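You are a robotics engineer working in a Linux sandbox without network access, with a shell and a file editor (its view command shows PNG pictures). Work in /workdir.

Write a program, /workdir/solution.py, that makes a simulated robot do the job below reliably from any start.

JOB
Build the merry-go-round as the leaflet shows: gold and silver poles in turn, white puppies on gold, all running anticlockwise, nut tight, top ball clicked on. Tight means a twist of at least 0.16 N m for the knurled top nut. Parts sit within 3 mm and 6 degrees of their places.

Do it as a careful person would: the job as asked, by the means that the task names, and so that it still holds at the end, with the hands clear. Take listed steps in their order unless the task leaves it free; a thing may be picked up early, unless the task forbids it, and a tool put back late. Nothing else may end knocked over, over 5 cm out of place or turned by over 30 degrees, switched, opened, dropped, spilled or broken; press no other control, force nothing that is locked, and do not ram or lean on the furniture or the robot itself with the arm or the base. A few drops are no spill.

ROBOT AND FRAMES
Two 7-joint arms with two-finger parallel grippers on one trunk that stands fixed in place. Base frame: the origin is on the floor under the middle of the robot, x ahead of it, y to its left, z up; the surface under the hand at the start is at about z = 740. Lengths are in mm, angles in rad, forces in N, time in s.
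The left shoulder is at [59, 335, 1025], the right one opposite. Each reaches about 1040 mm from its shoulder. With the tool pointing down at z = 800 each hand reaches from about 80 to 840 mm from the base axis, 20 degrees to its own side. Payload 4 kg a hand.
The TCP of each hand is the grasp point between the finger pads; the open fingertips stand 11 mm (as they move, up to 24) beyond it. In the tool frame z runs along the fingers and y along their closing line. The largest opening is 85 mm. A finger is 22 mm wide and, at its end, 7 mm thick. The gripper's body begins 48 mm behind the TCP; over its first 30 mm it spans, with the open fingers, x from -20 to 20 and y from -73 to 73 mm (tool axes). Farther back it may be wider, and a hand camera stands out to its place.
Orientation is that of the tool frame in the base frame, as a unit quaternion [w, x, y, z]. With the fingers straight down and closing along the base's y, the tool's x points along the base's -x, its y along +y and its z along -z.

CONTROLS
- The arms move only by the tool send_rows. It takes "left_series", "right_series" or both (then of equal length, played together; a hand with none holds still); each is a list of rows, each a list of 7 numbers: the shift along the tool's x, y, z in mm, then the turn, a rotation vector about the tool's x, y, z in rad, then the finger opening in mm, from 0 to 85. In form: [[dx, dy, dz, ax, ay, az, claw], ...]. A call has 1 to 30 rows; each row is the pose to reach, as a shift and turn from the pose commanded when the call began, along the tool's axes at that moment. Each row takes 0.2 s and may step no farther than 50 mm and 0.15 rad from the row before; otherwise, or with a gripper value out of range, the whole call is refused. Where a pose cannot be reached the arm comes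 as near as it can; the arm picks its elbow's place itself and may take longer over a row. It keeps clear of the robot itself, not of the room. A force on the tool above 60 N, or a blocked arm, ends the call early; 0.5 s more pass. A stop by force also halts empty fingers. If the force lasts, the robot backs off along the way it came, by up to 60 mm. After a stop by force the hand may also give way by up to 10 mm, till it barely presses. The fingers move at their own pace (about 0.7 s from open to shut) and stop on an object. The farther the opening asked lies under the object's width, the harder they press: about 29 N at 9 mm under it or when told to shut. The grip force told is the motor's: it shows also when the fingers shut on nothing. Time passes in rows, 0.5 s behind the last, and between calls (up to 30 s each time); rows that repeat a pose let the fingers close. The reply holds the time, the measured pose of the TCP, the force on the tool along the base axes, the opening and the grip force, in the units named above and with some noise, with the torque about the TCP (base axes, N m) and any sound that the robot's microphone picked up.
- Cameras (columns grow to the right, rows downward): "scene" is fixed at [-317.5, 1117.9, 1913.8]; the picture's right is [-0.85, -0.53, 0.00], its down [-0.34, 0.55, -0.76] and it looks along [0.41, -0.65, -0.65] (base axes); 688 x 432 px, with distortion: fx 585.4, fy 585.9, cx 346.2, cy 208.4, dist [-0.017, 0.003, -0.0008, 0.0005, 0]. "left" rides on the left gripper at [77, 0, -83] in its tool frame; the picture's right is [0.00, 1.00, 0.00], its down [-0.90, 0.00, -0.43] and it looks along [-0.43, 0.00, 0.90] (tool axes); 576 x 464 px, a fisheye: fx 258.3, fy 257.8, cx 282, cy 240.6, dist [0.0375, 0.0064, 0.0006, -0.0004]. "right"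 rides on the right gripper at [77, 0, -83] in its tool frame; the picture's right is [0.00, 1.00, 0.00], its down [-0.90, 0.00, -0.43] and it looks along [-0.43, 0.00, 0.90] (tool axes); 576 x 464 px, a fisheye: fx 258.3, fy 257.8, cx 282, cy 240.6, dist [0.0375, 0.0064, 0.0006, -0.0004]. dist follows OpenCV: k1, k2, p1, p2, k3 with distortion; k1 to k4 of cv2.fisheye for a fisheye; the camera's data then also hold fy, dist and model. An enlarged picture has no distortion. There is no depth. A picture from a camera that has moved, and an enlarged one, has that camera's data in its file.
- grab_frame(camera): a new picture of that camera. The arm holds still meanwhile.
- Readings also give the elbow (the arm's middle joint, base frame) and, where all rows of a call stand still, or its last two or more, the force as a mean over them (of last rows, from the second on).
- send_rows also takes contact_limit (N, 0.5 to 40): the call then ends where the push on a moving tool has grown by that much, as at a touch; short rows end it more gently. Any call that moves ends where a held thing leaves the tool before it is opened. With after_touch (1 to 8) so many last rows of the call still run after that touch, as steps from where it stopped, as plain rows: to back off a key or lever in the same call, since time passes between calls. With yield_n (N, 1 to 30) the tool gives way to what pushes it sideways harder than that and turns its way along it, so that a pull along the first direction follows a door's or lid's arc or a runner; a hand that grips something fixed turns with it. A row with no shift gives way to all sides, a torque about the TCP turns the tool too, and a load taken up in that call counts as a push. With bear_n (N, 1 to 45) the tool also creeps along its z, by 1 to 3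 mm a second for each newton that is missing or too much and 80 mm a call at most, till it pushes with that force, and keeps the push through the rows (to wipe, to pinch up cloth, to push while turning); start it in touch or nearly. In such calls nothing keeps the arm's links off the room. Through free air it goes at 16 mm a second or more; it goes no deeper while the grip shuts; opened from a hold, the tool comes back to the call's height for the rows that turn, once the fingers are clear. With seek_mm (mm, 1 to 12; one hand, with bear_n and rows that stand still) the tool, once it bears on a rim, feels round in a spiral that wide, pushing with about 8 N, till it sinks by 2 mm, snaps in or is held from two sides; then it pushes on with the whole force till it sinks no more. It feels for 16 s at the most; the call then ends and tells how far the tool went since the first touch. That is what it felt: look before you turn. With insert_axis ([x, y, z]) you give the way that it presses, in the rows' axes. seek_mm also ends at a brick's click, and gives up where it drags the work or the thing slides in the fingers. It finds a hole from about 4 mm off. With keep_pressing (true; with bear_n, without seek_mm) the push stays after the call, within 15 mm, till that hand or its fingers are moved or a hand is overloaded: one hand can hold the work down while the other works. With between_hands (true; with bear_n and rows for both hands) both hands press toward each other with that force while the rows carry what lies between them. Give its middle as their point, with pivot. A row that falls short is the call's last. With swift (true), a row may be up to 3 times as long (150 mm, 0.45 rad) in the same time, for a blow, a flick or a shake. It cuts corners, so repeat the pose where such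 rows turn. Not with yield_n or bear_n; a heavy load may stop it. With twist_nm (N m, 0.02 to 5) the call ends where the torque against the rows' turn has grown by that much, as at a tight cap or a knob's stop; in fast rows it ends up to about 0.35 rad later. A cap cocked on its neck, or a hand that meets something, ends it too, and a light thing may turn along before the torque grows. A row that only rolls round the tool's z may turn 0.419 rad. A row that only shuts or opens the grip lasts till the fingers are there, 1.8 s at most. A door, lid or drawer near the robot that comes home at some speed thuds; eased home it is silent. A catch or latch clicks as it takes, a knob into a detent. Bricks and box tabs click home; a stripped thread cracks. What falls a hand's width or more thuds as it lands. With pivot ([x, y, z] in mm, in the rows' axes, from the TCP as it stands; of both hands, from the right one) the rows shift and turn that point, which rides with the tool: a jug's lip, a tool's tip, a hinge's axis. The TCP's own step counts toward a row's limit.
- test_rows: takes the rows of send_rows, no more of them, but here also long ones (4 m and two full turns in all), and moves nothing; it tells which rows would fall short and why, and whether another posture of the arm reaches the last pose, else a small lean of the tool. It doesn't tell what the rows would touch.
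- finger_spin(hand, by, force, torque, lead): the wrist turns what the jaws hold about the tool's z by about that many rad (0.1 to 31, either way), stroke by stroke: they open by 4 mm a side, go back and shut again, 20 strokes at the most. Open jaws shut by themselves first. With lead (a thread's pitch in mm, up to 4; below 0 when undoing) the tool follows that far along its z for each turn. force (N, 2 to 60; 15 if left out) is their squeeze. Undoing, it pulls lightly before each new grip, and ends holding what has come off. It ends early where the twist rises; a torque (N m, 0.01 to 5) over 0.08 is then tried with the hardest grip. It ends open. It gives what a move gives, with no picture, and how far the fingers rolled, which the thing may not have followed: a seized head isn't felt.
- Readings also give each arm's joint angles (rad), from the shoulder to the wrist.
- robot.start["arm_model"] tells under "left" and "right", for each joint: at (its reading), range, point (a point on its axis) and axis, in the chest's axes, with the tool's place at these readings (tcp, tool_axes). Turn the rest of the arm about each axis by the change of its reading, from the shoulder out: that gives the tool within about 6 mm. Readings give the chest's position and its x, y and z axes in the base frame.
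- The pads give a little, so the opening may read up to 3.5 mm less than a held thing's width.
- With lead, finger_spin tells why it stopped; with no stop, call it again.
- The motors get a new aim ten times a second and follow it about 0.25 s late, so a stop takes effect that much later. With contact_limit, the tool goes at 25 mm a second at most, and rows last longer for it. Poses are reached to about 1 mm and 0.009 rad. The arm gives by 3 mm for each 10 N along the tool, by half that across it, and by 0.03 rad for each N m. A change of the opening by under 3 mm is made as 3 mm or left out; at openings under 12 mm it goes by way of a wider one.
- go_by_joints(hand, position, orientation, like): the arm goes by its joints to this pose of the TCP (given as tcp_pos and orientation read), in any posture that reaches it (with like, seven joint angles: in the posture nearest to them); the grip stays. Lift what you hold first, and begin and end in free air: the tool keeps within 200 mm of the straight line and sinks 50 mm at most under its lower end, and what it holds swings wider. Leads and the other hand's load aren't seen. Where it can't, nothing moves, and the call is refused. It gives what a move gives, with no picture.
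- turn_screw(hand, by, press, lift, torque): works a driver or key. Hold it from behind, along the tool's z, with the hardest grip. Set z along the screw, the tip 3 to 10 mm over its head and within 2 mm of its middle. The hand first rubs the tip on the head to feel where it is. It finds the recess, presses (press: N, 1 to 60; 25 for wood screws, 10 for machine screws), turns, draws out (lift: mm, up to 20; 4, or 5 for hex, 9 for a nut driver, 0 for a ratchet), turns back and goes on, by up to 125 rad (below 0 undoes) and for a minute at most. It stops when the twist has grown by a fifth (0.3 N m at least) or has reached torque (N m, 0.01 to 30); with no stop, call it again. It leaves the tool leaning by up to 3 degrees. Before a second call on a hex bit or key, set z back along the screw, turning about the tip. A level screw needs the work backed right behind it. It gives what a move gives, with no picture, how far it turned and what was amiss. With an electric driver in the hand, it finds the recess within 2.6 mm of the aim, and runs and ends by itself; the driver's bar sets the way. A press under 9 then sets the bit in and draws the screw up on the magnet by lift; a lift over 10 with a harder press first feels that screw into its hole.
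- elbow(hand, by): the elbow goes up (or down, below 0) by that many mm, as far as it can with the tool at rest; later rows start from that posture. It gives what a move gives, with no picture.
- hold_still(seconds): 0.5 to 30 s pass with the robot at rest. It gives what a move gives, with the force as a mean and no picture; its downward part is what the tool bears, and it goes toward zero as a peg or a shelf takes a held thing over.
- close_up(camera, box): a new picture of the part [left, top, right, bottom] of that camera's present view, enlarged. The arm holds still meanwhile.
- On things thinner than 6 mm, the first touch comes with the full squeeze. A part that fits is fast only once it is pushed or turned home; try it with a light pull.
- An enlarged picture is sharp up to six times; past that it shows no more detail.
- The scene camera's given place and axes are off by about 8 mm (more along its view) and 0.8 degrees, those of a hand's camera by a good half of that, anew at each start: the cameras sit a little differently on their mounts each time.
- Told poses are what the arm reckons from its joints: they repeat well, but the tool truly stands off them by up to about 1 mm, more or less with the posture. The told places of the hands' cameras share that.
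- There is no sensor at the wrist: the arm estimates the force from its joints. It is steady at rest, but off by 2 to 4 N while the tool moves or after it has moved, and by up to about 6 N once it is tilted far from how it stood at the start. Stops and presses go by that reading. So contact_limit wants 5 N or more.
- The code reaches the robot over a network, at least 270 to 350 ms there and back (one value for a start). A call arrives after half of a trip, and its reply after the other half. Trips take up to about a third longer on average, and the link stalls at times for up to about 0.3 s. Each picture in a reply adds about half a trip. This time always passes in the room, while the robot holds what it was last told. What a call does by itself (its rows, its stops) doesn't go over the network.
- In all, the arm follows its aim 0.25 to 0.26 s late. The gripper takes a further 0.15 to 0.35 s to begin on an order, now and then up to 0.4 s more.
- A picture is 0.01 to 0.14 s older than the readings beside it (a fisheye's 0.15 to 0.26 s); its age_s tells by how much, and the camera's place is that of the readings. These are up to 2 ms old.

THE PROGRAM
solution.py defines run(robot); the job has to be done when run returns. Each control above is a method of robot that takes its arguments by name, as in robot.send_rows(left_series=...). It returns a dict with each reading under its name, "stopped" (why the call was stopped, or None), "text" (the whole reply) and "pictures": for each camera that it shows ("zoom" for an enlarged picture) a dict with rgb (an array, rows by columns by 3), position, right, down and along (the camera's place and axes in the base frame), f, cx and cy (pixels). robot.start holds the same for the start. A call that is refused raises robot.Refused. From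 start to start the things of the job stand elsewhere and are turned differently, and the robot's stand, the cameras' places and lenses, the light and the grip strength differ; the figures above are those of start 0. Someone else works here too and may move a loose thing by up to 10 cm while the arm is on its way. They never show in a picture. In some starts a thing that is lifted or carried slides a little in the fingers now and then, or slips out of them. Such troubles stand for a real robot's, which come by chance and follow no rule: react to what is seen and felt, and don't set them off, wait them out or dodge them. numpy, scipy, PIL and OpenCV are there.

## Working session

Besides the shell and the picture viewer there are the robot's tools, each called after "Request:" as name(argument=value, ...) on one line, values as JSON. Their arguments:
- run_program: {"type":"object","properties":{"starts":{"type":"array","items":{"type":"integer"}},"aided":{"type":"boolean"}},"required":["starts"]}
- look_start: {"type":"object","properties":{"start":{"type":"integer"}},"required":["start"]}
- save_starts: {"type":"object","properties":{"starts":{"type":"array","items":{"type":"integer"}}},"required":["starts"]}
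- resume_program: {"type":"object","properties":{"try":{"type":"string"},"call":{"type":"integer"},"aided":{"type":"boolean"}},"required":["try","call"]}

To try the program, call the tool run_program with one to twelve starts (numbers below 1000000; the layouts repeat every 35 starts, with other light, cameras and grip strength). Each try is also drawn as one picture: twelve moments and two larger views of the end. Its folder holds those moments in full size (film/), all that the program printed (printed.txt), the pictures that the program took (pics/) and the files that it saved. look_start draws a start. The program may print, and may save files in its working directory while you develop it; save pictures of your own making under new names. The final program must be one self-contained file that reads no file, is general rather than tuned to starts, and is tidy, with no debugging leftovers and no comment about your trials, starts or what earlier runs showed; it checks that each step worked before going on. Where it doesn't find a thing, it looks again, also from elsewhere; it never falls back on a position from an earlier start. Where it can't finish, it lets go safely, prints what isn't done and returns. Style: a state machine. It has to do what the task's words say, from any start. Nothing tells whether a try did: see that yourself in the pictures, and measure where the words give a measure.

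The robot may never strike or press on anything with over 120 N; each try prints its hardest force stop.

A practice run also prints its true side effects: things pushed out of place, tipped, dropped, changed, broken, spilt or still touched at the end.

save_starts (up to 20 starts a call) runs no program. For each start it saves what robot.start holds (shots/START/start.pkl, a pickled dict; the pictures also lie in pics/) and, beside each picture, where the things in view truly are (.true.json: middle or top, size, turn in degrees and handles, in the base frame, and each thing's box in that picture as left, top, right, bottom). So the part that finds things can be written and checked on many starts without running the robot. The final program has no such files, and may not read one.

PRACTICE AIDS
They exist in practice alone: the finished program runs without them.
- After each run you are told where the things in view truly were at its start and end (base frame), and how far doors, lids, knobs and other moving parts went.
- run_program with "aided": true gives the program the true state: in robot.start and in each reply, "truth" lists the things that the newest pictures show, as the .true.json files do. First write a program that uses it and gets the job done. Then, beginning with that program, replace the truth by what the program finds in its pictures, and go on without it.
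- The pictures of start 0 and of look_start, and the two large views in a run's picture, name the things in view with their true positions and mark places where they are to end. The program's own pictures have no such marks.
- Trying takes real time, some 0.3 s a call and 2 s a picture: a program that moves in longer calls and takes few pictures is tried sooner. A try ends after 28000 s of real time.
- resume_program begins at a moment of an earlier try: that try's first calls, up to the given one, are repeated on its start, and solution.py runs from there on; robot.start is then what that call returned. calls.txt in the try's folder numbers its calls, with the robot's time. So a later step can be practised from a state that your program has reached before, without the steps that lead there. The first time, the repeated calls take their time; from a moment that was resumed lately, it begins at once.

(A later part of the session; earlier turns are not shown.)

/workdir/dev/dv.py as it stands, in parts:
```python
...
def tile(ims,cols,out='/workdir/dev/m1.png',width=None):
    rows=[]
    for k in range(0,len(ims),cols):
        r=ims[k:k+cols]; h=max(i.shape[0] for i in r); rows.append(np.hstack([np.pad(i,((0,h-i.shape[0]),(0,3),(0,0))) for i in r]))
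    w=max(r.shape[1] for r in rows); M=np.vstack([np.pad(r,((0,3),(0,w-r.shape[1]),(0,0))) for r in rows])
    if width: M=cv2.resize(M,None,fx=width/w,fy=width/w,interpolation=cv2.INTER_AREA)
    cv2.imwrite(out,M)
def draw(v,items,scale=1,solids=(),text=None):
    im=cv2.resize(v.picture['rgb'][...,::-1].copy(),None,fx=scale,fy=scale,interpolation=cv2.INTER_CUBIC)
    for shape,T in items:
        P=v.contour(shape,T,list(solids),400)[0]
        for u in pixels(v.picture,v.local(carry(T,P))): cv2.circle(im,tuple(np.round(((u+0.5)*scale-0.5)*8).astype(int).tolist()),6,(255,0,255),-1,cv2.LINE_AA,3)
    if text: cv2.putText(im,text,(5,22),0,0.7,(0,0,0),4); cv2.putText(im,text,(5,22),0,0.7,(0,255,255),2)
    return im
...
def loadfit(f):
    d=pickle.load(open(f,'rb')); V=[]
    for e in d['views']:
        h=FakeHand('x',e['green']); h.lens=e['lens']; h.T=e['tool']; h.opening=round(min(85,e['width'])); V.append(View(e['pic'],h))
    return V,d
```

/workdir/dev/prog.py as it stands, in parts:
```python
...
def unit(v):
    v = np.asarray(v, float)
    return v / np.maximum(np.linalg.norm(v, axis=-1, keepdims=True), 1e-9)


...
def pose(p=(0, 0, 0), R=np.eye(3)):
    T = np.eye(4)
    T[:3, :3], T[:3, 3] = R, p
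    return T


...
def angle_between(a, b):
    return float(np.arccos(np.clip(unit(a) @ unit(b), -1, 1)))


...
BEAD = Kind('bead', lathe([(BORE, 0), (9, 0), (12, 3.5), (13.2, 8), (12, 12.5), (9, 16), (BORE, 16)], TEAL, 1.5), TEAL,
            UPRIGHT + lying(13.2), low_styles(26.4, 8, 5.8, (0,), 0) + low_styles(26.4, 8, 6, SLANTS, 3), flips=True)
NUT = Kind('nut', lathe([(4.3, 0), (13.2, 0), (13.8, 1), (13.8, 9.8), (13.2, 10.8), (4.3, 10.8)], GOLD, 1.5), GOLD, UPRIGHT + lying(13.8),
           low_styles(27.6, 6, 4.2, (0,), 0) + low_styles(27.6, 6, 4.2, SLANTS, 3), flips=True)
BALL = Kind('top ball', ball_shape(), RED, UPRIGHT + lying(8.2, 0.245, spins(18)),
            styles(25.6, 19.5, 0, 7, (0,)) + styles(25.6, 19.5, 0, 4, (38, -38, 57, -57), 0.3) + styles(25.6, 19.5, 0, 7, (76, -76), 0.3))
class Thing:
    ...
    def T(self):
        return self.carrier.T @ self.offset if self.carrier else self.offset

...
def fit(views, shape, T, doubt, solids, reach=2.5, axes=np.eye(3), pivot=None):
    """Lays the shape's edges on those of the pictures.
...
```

Request:
resume_program(try="020_start7", call=985, aided=true)

```text
start 7: the program ran to its end; ended at 2349 s after 87 calls; force stops 0; side effects: none; picture: runs/023_start7/film.png
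truly, at the start (base frame, mm): round red base middle [596.0, 51.0, 847.0], turned -168.0 degrees; white bearing ring middle [419.0, -204.0, 762.0], turned -90.0 degrees; teal turntable middle [593.0, 310.0, 772.0], turned -90.0 degrees; gold pole middle [473.0, -95.0, 806.0], turned -90.0 degrees; white wooden puppy middle [467.0, 387.0, 777.0], turned -90.0 degrees; silver pole middle [473.0, -133.0, 806.0], turned -90.0 degrees; brown wooden puppy middle [467.0, 309.0, 777.0], turned -90.0 degrees; gold pole middle [473.0, -209.0, 806.0], turned -90.0 degrees; white wooden puppy middle [467.0, 231.0, 777.0], turned -90.0 degrees; silver pole middle [473.0, -171.0, 806.0], turned -90.0 degrees; brown wooden puppy middle [415.0, 387.0, 777.0], turned -90.0 degrees; gold pole middle [473.0, -247.0, 806.0], turned -90.0 degrees; white wooden puppy middle [415.0, 309.0, 777.0], turned -90.0 degrees; silver pole middle [473.0, -285.0, 806.0], turned -90.0 degrees; brown wooden puppy middle [415.0, 231.0, 777.0], turned -90.0 degrees; striped drum middle [419.0, -102.0, 780.0], turned -90.0 degrees
truly, at the end (base frame, mm): round red base middle [596.0, 51.0, 847.0], turned -168.0 degrees; teal turntable middle [596.0, 51.0, 786.0], turned -164.0 degrees; gold pole middle [534.0, 33.0, 827.0], turned -74.0 degrees; white wooden puppy middle [643.0, 8.0, 836.0], turned 36.0 degrees; silver pole middle [581.0, -11.0, 827.0], turned 76.0 degrees; brown wooden puppy middle [559.0, -21.0, 785.0], turned 107.0 degrees; gold pole middle [611.0, 113.0, 827.0], turned -13.0 degrees; white wooden puppy middle [534.0, 33.0, 836.0], turned -74.0 degrees; silver pole middle [549.0, 96.0, 827.0], turned -44.0 degrees; brown wooden puppy middle [357.0, 81.0, 746.0], turned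 75.0 degrees; gold pole middle [642.0, 7.0, 827.0], turned -46.0 degrees; white wooden puppy middle [610.0, 114.0, 836.0], turned 159.0 degrees; brown wooden puppy middle [524.0, 144.0, 746.0], turned -167.0 degrees; striped drum middle [596.0, 51.0, 822.0], turned -71.0 degrees; striped canopy middle [596.0, 51.0, 892.0], turned -107.0 degrees; teal bead middle [595.0, 51.0, 924.0], turned 22.0 degrees
left 1 t 2308.2 real 788
```

```bash
cd /workdir; grep -v "^\[" runs/023_start7/log.txt | cut -c1-330
```

```text
   loc#1 q=0.93 at [595.4  52.  938.5] d=[ 0.   0.1 -0.7] rot=[-0.  0.  0.] lean=0.0
   meas#2 q=0.91 at [ 611.  -329.   745.8] d=[-0.8 -1.6 -0.1] rot=[-0.   0.   6.7] lean=0.0
   pick right tilt 0 yaw -83 open 41.6 cost 1.23
   fit#3 q=0.96 at [ 610.8 -328.8  745.7] d=[-0.2  0.1 -0.1] rot=[-0.  0.  0.] lean=0.0
   held#4 q=0.92 at [596.4  51.2 969.1] d=[ 0.5 -0.2  0.2] rot=[-0.2  0.1  0. ] lean=0.4
   fit#5 q=0.93 at [595.9  51.8 938.5] d=[ 0.4 -0.1  0. ] rot=[-0. -0. -0.] lean=0.0
   call 1012 finger_spin stopped=None {'fingers rolled': 16.005, 'strokes': 6}  right: F=[0.8, -0.6, 0.4] w=41.6 p=[595.5, 51.4, 964.1]
   call 1013 finger_spin stopped=None {'fingers rolled': 12.741, 'strokes': 5}  right: F=[1.0, -0.9, -1.0] w=41.6 p=[595.4, 51.8, 961.6]
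   call 1014 finger_spin stopped=the twist at the wrist rose to the torque asked for {'fingers rolled': 8.762, 'strokes': 5}  right: F=[1.5, -1.6, -0.1] w=41.6 p=[594.8, 51.6, 959.5]
   call 1015 finger_spin stopped=the twist at the wrist rose to the torque asked for {'fingers rolled': -0.017, 'strokes': 2}  right: F=[0.2, -0.9, -1.1] w=41.6 p=[595.2, 51.3, 959.6]
undo -1 0.12 the twist at the wrist rose to the torque asked for -0.017 959.6 41.6
   call 1016 finger_spin stopped=the twist at the wrist rose to the torque asked for {'fingers rolled': -0.035, 'strokes': 2}  right: F=[0.7, -2.1, -1.2] w=41.6 p=[595.4, 51.3, 959.7]
undo -1 0.17 the twist at the wrist rose to the torque asked for -0.035 959.7 41.6
   call 1017 finger_spin stopped=the twist at the wrist rose to the torque asked for {'fingers rolled': -0.035, 'strokes': 2}  right: F=[2.1, -1.6, -1.7] w=41.6 p=[595.6, 51.3, 959.7]
undo -1 0.22 the twist at the wrist rose to the torque asked for -0.035 959.7 41.6
   call 1018 finger_spin stopped=the twist at the wrist rose to the torque asked for {'fingers rolled': 0.035, 'strokes': 2}  right: F=[0.9, -1.6, -0.3] w=41.6 p=[595.5, 51.2, 959.9]
undo 4 0.25 the twist at the wrist rose to the torque asked for 0.035 959.9 41.6
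   loc#6 q=0.93 at [594.9  51.  939. ] d=[-0.5 -0.9  3.3] rot=[ 0.1  0.  -0.2] lean=0.1
   truth leans [('g', -164, 0), ('s', -104, 0), ('g', 76, 0), ('s', 136, 0), ('g', -44, 0)] table -164.0 0
   loc#7 q=0.93 at [594.1  52.3 937.9] d=[-1.3  0.4 -0.6] rot=[-0. -0. -0.] lean=0.0
   meas#8 q=0.88 at [ 410.7 -334.8  750.8] d=[-1.3 -0.7 -1.3] rot=[ 0.   0.3 11.2] lean=76.0
   pick right tilt 0 yaw 92 open 39.6 cost 0.28
   fit#9 q=0.89 at [ 410.6 -334.9  750.8] d=[-0.1 -0.1 -0. ] rot=[-0.   0.  -0.1] lean=76.0
   held#10 q=0.82 at [594.   52.2 983.7] d=[-0.6 -0.   0.3] rot=[-0.1  0.1 -0. ] lean=0.4
   fit#11 q=0.81 at [594.4  52.3 938.2] d=[ 0.3 -0.   0.3] rot=[-0.  0.  0.] lean=0.0
tilt 75.81424845490477 entry 11.5 [594.11838439  52.34885038 940.48796163]
start tcp [594.7  35.4 977.8] F [-1.2  1.7 -1.3] w 24.4 [] None
down 0.0 tcp [594.3  34.8 975.1] F [-1.   2.7 -1.1] w 24.4 [] {'stopped': None, 't': 2310.3}
down 1.5 tcp [594.5  34.8 973.9] F [-0.7  2.1 -1.1] w 24.4 [] {'stopped': None, 't': 2311.9}
down 3.0 tcp [594.8  36.  971.7] F [-0.7  1.7 -1.6] w 24.4 [] {'stopped': None, 't': 2313.5}
down 4.5 tcp [595.2  35.  971. ] F [-1.3  2.4 -2.2] w 24.4 [] {'stopped': None, 't': 2315.1}
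down 6.0 tcp [595.   35.  969.2] F [-0.4  2.5 -1.3] w 24.4 [] {'stopped': None, 't': 2316.7}
down 7.5 tcp [594.   35.1 969.2] F [0.8 1.5 2.1] w 24.4 [] {'stopped': None, 't': 2318.4}
down 9.0 tcp [594.5  35.5 969. ] F [-0.1  1.2  6.2] w 24.4 [] {'stopped': None, 't': 2320.0}
down 10.5 tcp [594.5  35.5 968.9] F [-0.2  1.4 11.6] w 24.4 [] {'stopped': None, 't': 2321.6}
   call 1056 send_rows stopped=None {'heard': 'snap'}  right: F=[-2.2, -0.4, 16.6] w=24.4 p=[594.6, 35.3, 967.9]
down 12.0 tcp [594.6  35.3 967.9] F [-2.2 -0.4 16.6] w 24.4 [] {'stopped': None, 't': 2323.3, 'heard': 'snap'}
down 13.5 tcp [594.4  35.7 961.3] F [-2.2  0.9 17.2] w 24.4 [] {'stopped': None, 't': 2324.9}
down 15.0 tcp [594.5  35.7 960.8] F [-1.8  1.4 17.9] w 24.4 [] {'stopped': None, 't': 2326.5}
down 16.5 tcp [594.6  35.8 960.7] F [-1.7  0.7 20.8] w 24.4 [] {'stopped': None, 't': 2328.1}
down 18.0 tcp [594.5  35.8 960.6] F [-1.7  1.3 24.6] w 24.4 [] {'stopped': None, 't': 2329.7}
down 19.5 tcp [594.6  35.8 960.3] F [-3.   1.1 31.4] w 24.4 [] {'stopped': None, 't': 2331.3}
down 21.0 tcp [594.5  35.8 960.2] F [-2.8  1.2 39.2] w 24.4 [] {'stopped': None, 't': 2332.9}
end tcp [595.6  30.4 981. ] F [ 1.1  1.6 -2.4] w 45.1 [] None
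side tcp [ 495.6  116.5 1011.4] F [ 1.9 -0.1 -0.3] w 45.1 [] None
None None
```

```bash
cd /workdir/dev; cat > t13.py <<'EOF'
from dv import *
R='/workdir/runs/023_start7/'
V,d=loadfit(R+'ball.pkl'); b=d['T'][:3,3]; print(b)
ims=[]
for v in V:
    w=unit((v.eye-b)*[1,1,0]); a=np.cross(Z,w); print(np.degrees(angle_between(v.eye-[b[0],b[1],945],Z)))
    ims.append(v.picture['rgb'][...,::-1])
for sh,z in ((BALL.shape,946),(NUT.shape,933),(BEAD.shape,916)):
    best=max((fit(V,sh,pose([b[0]+1,b[1]-0.5,zz]),[1,1,3,.001,.001,.001],[(BALL.shape,pose([b[0],b[1],946]))]*(z<940)+[(NUT.shape,pose([b[0],b[1],933]))]*(z<920),2) for zz in range(z-6,z+7,2)),key=lambda f:f.quality); print(best.T[:3,3].round(1),best.quality)
    if z==946: items=[]
    items.append((sh,best.T))
ims+=[draw(v,items) for v in V]
ims+=[cv2.imread(R+'fits/004_insert.jpg'),cv2.imread(R+'fits/010_insert.jpg')]
tile(ims,3,width=1600)
EOF
python3 t13.py
```

```text
[594.24844475  52.389152   737.98800741]
26.29230513109933
24.032227030054674
[595.3  51.1 944.6] 0.9210526315789473
[595.4  51.1 933.6] 0.9090909090909091
[594.8  52.1 911.6] 1.0
```

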